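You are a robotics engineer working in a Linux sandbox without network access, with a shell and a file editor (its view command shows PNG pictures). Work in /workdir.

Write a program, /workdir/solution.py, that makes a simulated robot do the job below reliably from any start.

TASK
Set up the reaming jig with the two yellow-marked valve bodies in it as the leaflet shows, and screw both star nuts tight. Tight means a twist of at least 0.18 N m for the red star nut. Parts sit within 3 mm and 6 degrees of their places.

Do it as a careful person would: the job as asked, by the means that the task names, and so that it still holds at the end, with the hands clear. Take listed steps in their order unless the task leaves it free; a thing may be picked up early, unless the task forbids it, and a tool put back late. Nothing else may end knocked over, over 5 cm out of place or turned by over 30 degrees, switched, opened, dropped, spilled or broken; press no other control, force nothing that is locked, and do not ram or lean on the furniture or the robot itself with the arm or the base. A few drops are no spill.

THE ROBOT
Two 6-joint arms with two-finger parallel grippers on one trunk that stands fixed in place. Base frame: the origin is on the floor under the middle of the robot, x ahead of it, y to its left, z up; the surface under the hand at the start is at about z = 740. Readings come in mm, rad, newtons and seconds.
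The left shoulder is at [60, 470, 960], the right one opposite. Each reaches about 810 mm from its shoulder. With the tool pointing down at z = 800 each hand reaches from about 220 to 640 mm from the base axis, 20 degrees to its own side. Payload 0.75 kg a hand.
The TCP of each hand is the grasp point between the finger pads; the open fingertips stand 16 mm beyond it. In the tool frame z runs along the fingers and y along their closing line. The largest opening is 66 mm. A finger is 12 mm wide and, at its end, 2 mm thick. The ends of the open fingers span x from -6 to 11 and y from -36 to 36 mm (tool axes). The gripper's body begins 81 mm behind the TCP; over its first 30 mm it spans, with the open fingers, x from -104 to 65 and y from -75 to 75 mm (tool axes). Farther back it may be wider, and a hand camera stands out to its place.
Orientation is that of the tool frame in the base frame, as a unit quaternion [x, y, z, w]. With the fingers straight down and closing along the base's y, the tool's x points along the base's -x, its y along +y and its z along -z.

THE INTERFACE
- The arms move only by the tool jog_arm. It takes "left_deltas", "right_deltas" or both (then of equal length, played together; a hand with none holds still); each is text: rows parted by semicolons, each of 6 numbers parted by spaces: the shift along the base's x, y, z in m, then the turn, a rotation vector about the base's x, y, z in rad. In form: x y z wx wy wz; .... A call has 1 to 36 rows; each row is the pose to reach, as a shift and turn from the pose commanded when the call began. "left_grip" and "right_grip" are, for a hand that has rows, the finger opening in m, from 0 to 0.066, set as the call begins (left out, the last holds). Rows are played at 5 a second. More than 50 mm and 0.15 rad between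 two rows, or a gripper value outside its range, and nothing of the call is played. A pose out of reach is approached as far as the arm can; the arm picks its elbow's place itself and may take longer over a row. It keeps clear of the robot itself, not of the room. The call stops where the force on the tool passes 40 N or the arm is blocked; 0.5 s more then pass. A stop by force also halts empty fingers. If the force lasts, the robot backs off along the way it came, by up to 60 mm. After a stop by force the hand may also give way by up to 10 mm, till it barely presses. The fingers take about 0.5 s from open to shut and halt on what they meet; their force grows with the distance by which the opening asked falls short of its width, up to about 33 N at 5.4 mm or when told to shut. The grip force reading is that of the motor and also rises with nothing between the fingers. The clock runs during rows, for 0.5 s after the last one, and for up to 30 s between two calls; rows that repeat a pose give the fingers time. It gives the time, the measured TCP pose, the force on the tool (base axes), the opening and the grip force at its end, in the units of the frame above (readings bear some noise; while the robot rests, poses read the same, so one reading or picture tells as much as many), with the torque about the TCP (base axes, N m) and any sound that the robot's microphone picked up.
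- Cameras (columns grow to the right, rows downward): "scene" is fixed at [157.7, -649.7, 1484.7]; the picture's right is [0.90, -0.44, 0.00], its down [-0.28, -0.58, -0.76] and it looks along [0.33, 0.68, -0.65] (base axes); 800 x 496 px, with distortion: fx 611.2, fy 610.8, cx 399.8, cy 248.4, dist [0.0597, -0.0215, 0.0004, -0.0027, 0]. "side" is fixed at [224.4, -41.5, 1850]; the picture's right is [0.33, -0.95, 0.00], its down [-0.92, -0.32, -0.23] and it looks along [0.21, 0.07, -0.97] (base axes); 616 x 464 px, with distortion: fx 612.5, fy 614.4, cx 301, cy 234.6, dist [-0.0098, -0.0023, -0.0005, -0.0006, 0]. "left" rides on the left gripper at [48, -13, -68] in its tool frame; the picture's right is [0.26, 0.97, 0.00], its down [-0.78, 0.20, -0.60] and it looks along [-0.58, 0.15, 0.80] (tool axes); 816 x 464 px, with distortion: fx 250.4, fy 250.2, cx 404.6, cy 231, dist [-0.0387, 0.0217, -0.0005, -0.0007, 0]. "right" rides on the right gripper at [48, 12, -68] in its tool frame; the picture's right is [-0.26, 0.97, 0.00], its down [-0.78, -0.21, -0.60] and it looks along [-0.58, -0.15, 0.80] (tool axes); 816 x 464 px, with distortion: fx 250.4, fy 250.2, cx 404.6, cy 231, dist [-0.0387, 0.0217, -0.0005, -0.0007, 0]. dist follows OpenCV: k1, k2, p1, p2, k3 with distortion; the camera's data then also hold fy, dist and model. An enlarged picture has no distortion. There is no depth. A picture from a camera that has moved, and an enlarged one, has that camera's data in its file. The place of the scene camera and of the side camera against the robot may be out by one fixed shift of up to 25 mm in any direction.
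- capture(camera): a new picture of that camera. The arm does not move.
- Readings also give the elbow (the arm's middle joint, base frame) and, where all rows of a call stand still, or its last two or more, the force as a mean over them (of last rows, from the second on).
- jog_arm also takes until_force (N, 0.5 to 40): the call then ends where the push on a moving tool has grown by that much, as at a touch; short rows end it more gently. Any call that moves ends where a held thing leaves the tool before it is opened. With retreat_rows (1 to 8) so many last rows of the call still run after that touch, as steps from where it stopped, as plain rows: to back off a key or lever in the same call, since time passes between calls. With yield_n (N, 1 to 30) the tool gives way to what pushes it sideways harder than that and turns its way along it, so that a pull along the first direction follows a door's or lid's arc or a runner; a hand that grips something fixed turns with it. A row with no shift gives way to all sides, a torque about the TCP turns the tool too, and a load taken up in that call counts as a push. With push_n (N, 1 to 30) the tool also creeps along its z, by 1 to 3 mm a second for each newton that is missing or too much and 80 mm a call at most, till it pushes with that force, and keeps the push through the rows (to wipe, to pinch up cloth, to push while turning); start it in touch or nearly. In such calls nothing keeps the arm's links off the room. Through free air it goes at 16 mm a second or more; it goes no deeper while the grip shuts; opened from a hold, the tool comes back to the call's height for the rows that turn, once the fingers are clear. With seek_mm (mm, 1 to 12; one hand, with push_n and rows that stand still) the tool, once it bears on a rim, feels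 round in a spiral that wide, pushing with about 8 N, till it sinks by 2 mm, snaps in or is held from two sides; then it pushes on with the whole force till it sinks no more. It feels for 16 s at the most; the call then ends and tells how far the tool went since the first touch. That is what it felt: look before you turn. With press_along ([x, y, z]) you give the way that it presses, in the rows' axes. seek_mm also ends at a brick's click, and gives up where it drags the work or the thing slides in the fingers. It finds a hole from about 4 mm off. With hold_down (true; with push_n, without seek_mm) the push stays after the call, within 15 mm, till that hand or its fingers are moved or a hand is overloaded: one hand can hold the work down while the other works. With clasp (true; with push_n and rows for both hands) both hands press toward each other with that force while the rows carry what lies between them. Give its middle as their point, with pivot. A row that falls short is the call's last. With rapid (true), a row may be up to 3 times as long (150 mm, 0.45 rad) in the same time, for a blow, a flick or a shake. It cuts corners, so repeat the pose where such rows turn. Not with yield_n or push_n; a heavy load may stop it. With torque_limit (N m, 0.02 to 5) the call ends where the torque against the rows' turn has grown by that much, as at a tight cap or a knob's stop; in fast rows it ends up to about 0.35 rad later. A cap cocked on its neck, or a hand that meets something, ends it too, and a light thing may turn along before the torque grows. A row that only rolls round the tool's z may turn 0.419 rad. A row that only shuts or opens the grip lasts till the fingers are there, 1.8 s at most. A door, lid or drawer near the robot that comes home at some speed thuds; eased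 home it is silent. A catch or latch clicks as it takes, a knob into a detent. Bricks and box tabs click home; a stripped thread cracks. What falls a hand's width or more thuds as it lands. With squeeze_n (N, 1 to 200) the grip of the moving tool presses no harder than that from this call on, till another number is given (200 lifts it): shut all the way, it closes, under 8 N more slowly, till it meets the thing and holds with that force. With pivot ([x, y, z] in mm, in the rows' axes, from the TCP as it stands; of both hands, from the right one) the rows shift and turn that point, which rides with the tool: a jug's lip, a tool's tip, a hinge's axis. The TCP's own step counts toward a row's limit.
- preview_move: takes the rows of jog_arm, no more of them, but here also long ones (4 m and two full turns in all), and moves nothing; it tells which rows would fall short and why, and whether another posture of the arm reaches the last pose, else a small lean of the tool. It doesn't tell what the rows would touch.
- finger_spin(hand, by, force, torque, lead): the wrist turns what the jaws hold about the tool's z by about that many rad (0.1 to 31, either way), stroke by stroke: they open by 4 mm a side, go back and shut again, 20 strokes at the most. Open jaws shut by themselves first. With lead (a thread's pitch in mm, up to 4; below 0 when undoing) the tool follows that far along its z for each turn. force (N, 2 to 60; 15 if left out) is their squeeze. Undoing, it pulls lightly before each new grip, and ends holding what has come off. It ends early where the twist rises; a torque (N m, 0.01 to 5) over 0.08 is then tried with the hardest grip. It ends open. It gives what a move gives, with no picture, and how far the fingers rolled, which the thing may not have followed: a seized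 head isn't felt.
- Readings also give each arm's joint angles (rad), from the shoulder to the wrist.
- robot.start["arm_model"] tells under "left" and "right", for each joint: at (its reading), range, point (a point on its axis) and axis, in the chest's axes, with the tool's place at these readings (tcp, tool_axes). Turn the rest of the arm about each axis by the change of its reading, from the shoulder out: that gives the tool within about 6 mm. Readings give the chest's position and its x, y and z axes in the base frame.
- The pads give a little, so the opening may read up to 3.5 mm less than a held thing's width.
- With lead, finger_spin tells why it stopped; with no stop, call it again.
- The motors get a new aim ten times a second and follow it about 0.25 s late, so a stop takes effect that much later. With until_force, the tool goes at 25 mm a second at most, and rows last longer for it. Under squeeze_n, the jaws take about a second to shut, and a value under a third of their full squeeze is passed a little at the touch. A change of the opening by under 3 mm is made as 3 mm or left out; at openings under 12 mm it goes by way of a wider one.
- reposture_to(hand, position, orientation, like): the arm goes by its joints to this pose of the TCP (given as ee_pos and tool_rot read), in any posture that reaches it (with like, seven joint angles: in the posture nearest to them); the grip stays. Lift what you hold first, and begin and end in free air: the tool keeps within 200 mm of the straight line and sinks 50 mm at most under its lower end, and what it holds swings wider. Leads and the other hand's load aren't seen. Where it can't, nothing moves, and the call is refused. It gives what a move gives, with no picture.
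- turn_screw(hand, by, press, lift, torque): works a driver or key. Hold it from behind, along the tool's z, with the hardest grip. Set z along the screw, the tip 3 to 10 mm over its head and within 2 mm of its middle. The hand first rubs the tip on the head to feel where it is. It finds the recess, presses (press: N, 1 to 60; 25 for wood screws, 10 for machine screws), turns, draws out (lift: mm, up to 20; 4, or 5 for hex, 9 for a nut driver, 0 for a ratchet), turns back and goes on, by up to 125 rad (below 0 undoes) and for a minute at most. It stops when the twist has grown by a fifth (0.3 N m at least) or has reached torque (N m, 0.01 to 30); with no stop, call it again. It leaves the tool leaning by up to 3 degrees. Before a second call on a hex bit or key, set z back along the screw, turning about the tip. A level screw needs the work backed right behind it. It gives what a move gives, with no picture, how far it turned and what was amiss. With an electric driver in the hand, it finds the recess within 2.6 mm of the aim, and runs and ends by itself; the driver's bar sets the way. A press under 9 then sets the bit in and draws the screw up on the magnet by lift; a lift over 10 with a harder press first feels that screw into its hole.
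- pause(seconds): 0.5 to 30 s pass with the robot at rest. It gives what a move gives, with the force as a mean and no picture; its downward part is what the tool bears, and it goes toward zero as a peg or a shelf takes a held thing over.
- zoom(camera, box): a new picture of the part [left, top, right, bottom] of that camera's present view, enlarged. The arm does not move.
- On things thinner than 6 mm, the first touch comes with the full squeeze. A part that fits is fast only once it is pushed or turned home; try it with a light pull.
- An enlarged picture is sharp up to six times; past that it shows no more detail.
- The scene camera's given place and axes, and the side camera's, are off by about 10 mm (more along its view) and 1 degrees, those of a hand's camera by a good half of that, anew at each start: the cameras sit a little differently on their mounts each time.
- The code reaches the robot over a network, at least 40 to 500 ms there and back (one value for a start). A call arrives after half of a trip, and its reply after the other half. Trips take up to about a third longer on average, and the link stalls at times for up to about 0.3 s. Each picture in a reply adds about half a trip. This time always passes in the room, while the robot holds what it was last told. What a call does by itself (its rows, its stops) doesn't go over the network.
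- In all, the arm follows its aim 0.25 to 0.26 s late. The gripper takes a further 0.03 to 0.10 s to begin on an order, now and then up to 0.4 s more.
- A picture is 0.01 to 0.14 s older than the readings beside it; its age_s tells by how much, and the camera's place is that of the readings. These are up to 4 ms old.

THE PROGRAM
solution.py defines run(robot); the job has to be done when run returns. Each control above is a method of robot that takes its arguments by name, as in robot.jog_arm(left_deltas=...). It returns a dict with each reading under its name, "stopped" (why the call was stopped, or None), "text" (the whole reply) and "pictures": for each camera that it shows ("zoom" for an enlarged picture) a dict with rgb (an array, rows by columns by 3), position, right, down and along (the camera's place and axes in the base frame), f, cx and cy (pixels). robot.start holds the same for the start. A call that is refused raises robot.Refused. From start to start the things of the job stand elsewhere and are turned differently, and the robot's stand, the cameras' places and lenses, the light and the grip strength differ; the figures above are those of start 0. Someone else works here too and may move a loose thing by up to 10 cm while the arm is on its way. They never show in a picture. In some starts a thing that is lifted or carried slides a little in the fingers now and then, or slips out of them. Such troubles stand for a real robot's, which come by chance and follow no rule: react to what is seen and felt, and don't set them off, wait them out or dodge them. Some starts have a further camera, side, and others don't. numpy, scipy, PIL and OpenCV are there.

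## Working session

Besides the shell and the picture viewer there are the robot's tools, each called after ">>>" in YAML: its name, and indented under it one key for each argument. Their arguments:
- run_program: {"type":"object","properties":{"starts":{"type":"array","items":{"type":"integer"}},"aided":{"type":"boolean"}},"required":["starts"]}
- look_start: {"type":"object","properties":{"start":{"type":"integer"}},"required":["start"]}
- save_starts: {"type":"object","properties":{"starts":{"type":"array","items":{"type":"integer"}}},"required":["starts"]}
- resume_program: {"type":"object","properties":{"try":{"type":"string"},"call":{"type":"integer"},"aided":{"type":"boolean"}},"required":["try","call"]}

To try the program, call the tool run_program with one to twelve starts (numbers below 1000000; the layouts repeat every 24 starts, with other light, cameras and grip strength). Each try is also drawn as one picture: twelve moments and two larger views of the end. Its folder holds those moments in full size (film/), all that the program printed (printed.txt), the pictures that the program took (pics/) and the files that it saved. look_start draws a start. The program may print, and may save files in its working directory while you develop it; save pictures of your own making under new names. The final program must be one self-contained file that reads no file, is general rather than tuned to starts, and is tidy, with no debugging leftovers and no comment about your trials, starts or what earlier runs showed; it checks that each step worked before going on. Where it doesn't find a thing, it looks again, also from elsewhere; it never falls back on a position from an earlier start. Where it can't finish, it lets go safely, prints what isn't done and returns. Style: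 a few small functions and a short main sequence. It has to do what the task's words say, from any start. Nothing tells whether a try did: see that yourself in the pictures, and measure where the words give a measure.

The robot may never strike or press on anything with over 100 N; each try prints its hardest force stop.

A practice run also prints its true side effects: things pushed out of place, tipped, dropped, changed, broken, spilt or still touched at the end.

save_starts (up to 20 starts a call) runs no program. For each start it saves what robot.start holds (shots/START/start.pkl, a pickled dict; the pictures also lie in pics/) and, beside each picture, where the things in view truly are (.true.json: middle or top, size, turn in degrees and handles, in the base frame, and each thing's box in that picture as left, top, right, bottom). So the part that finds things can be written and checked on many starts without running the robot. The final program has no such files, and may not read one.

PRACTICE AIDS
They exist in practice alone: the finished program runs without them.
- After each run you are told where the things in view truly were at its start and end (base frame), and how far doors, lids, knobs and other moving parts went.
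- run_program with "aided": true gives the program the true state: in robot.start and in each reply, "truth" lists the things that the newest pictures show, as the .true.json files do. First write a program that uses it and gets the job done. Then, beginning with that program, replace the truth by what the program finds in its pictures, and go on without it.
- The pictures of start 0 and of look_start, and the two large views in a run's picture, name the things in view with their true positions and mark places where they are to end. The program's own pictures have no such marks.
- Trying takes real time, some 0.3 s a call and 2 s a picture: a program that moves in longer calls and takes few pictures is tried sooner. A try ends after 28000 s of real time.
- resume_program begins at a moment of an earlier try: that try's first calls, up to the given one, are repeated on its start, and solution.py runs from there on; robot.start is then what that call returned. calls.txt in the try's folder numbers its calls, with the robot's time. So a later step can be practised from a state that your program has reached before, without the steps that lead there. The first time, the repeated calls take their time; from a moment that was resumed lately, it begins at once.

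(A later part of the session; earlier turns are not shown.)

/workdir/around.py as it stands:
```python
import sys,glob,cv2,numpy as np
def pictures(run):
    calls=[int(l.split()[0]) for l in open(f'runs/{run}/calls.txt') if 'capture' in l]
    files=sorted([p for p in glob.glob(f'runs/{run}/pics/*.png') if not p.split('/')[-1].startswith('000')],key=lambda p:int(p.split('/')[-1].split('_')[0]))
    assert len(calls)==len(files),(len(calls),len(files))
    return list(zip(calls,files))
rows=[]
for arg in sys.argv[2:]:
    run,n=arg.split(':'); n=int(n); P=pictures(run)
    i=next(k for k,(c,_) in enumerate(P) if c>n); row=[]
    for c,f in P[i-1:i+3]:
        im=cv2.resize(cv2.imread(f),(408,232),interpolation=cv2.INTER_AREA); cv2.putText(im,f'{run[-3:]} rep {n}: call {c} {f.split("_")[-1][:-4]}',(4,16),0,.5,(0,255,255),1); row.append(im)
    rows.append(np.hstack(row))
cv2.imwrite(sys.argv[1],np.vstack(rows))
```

View /workdir/view/b.png

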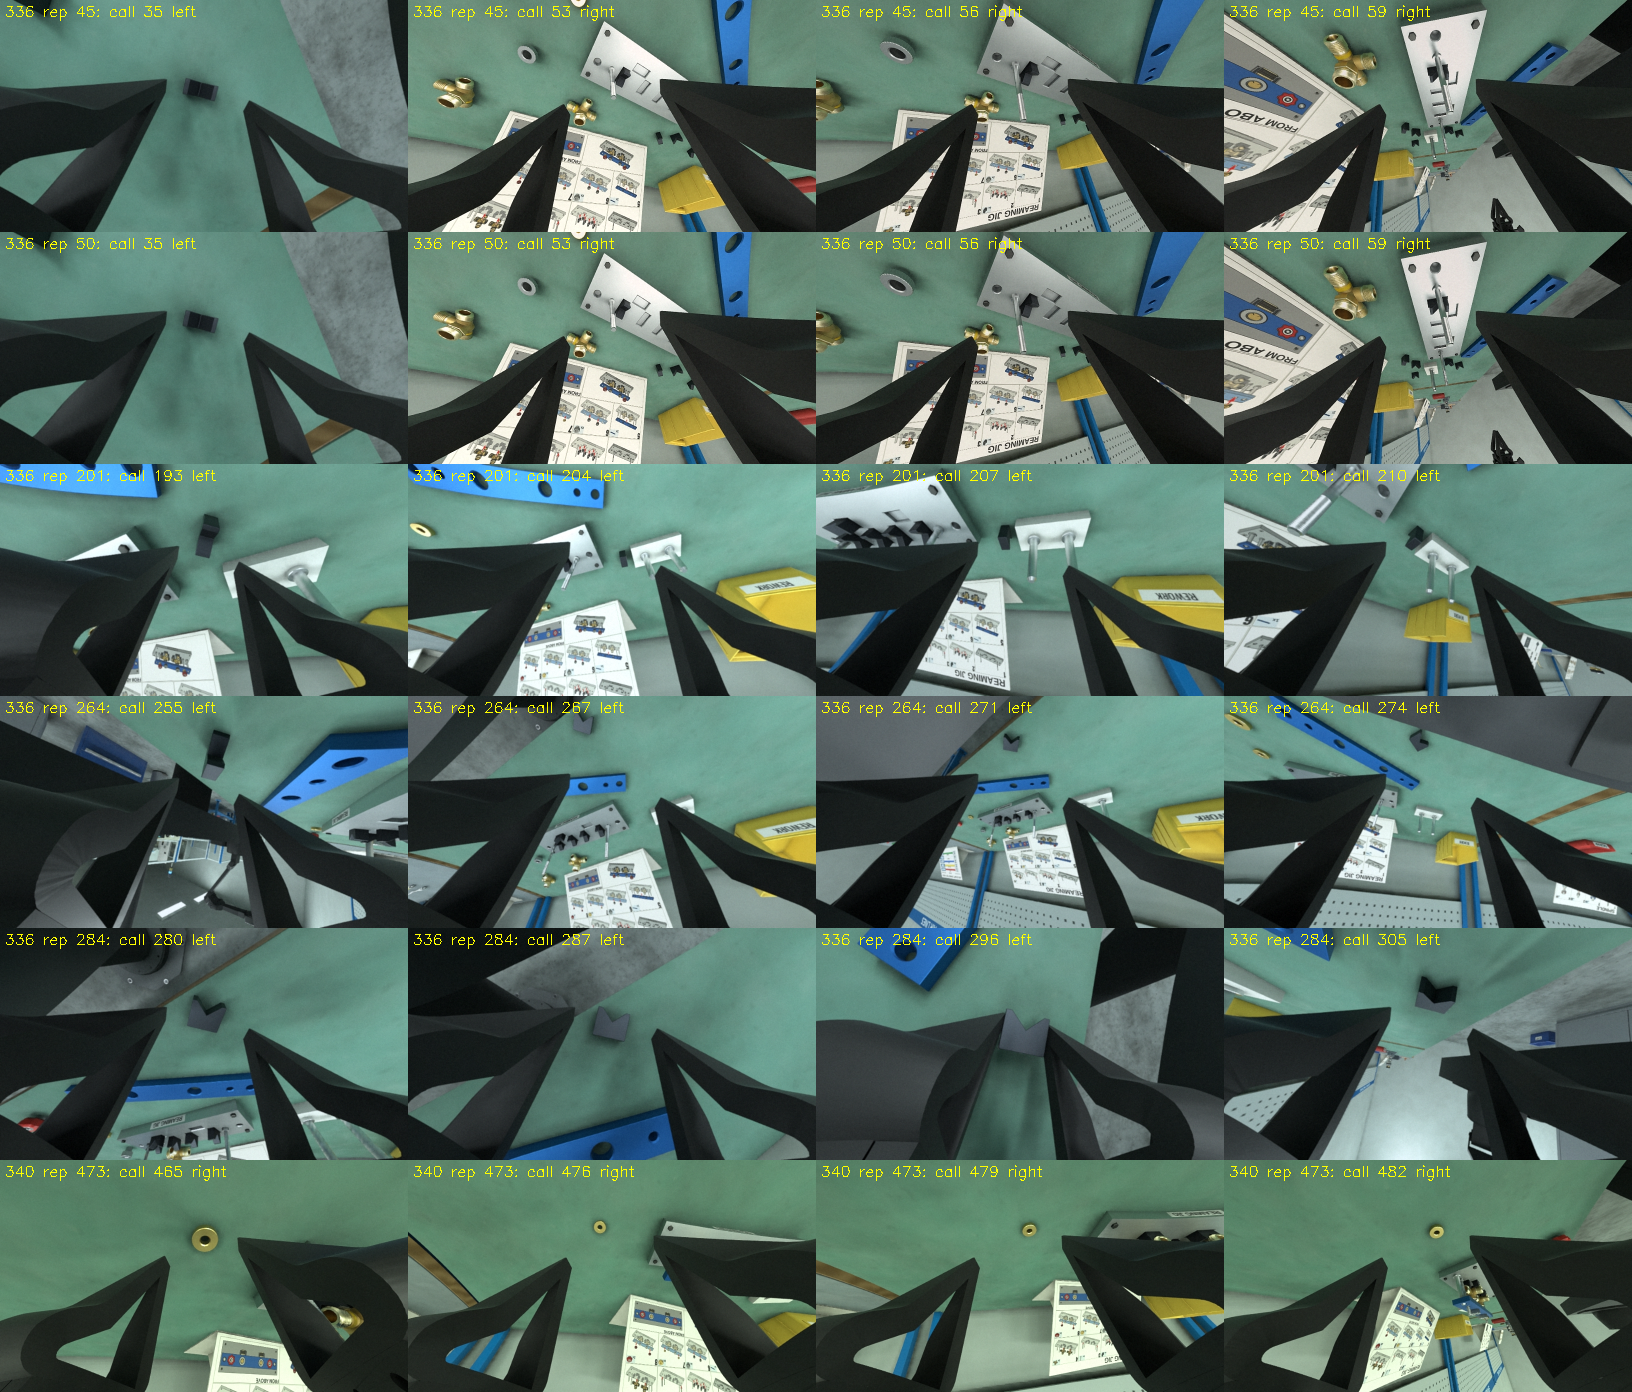

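View /workdir/view/c.png

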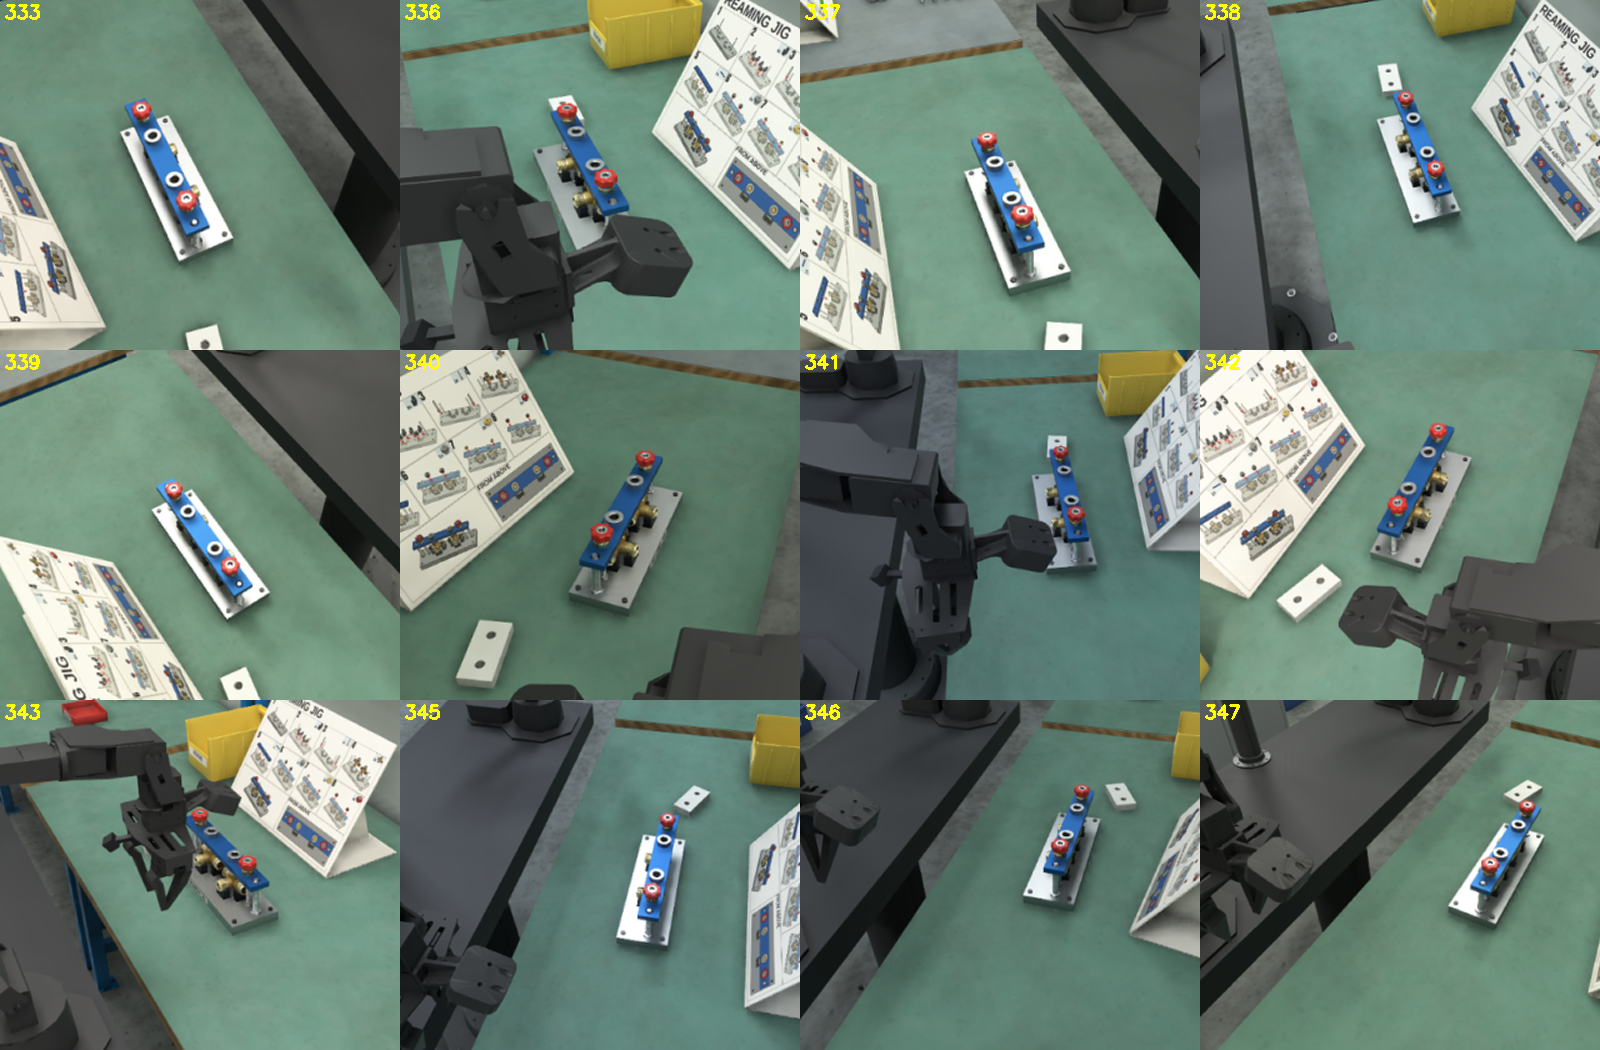

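```bash
cd /workdir; python around.py view/d.png 046_start336:66 046_start336:80 046_start336:214 046_start336:223 046_start336:347 046_start340:514; cmp solution.py runs/046_start347/solution.py && echo "solution.py is the file that was run"; grep -h "NOTE sunk" runs/045_*/log.txt | awk '$5>7{print $(NF-1); print $NF}' | sort -n | sed -n '1p;$p'
```

```text
solution.py is the file that was run
0.33
0.71
```

View /workdir/view/d.png

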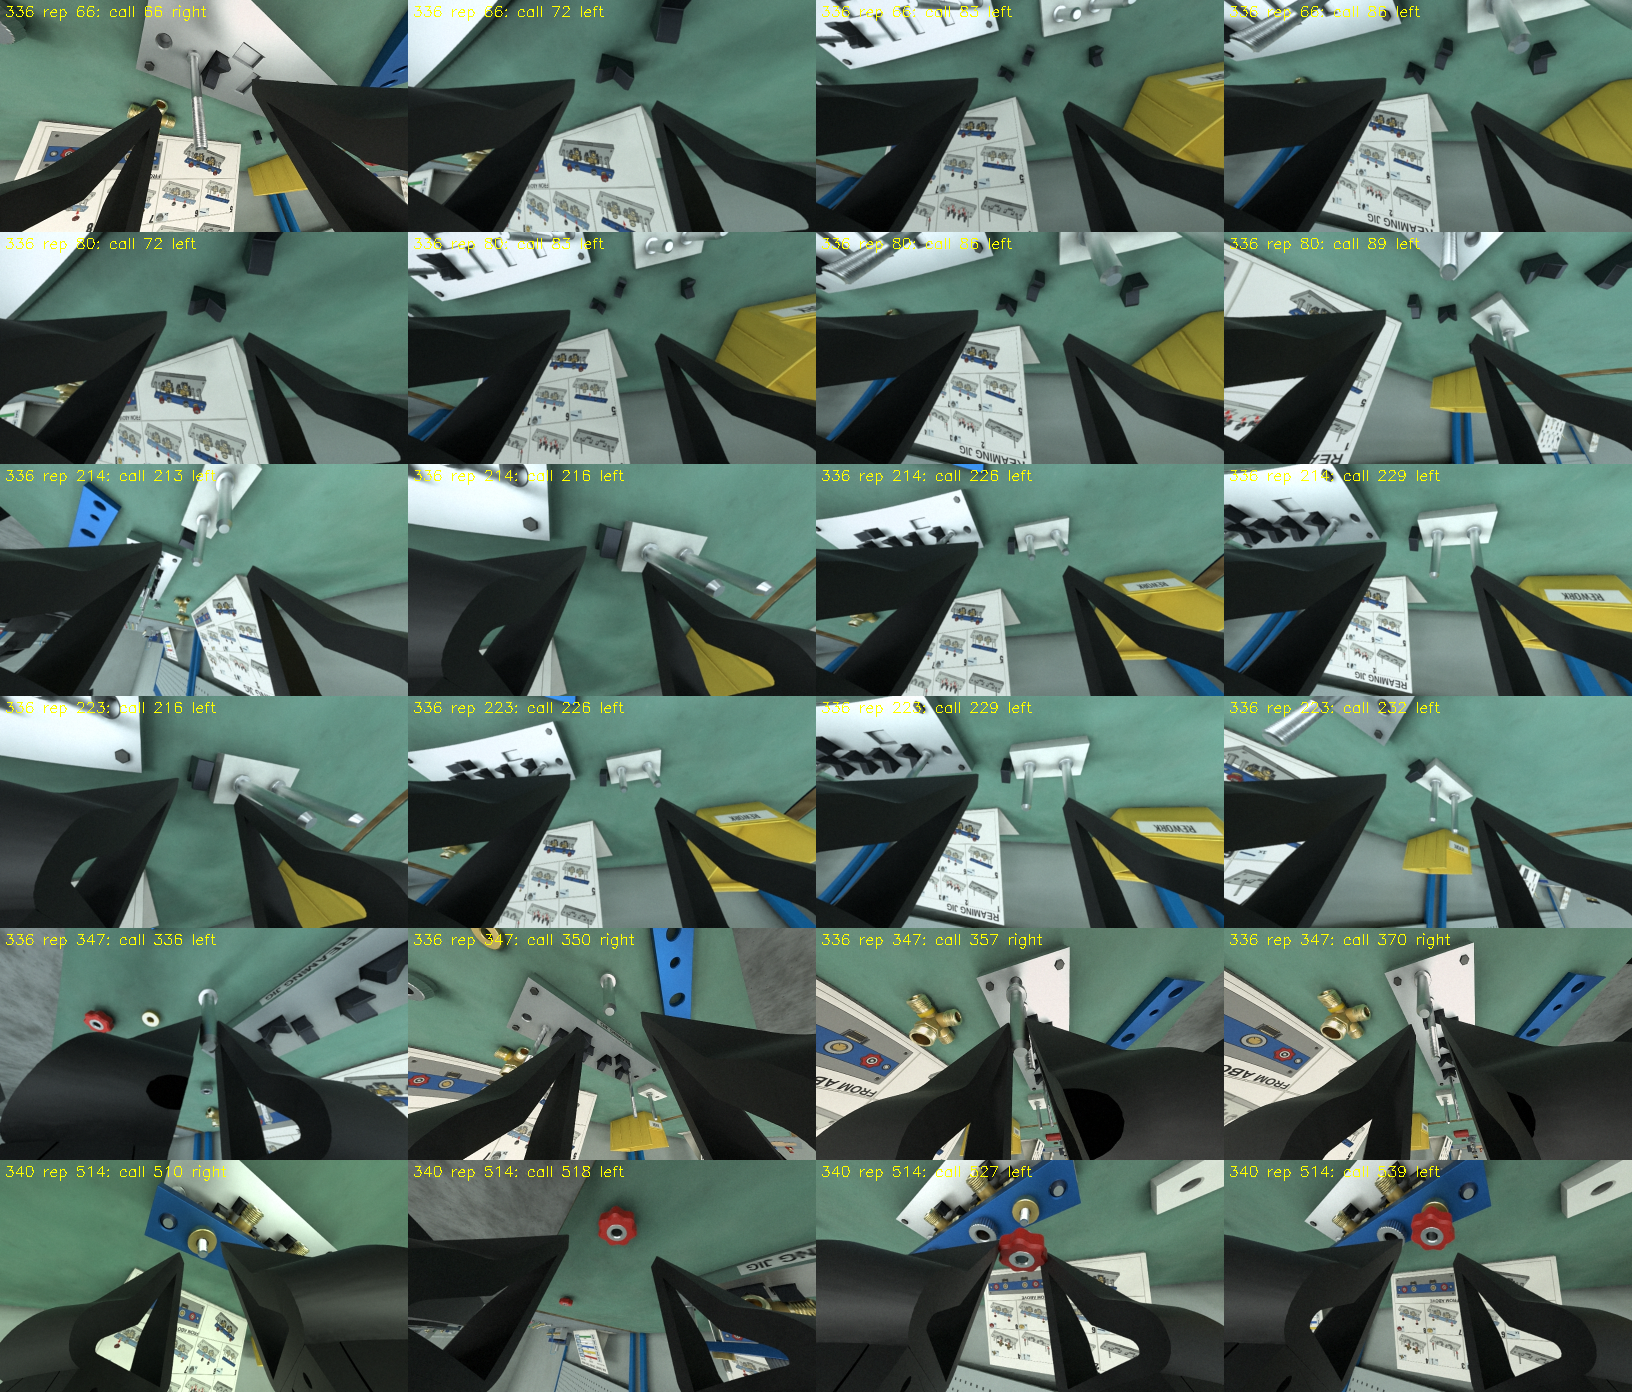

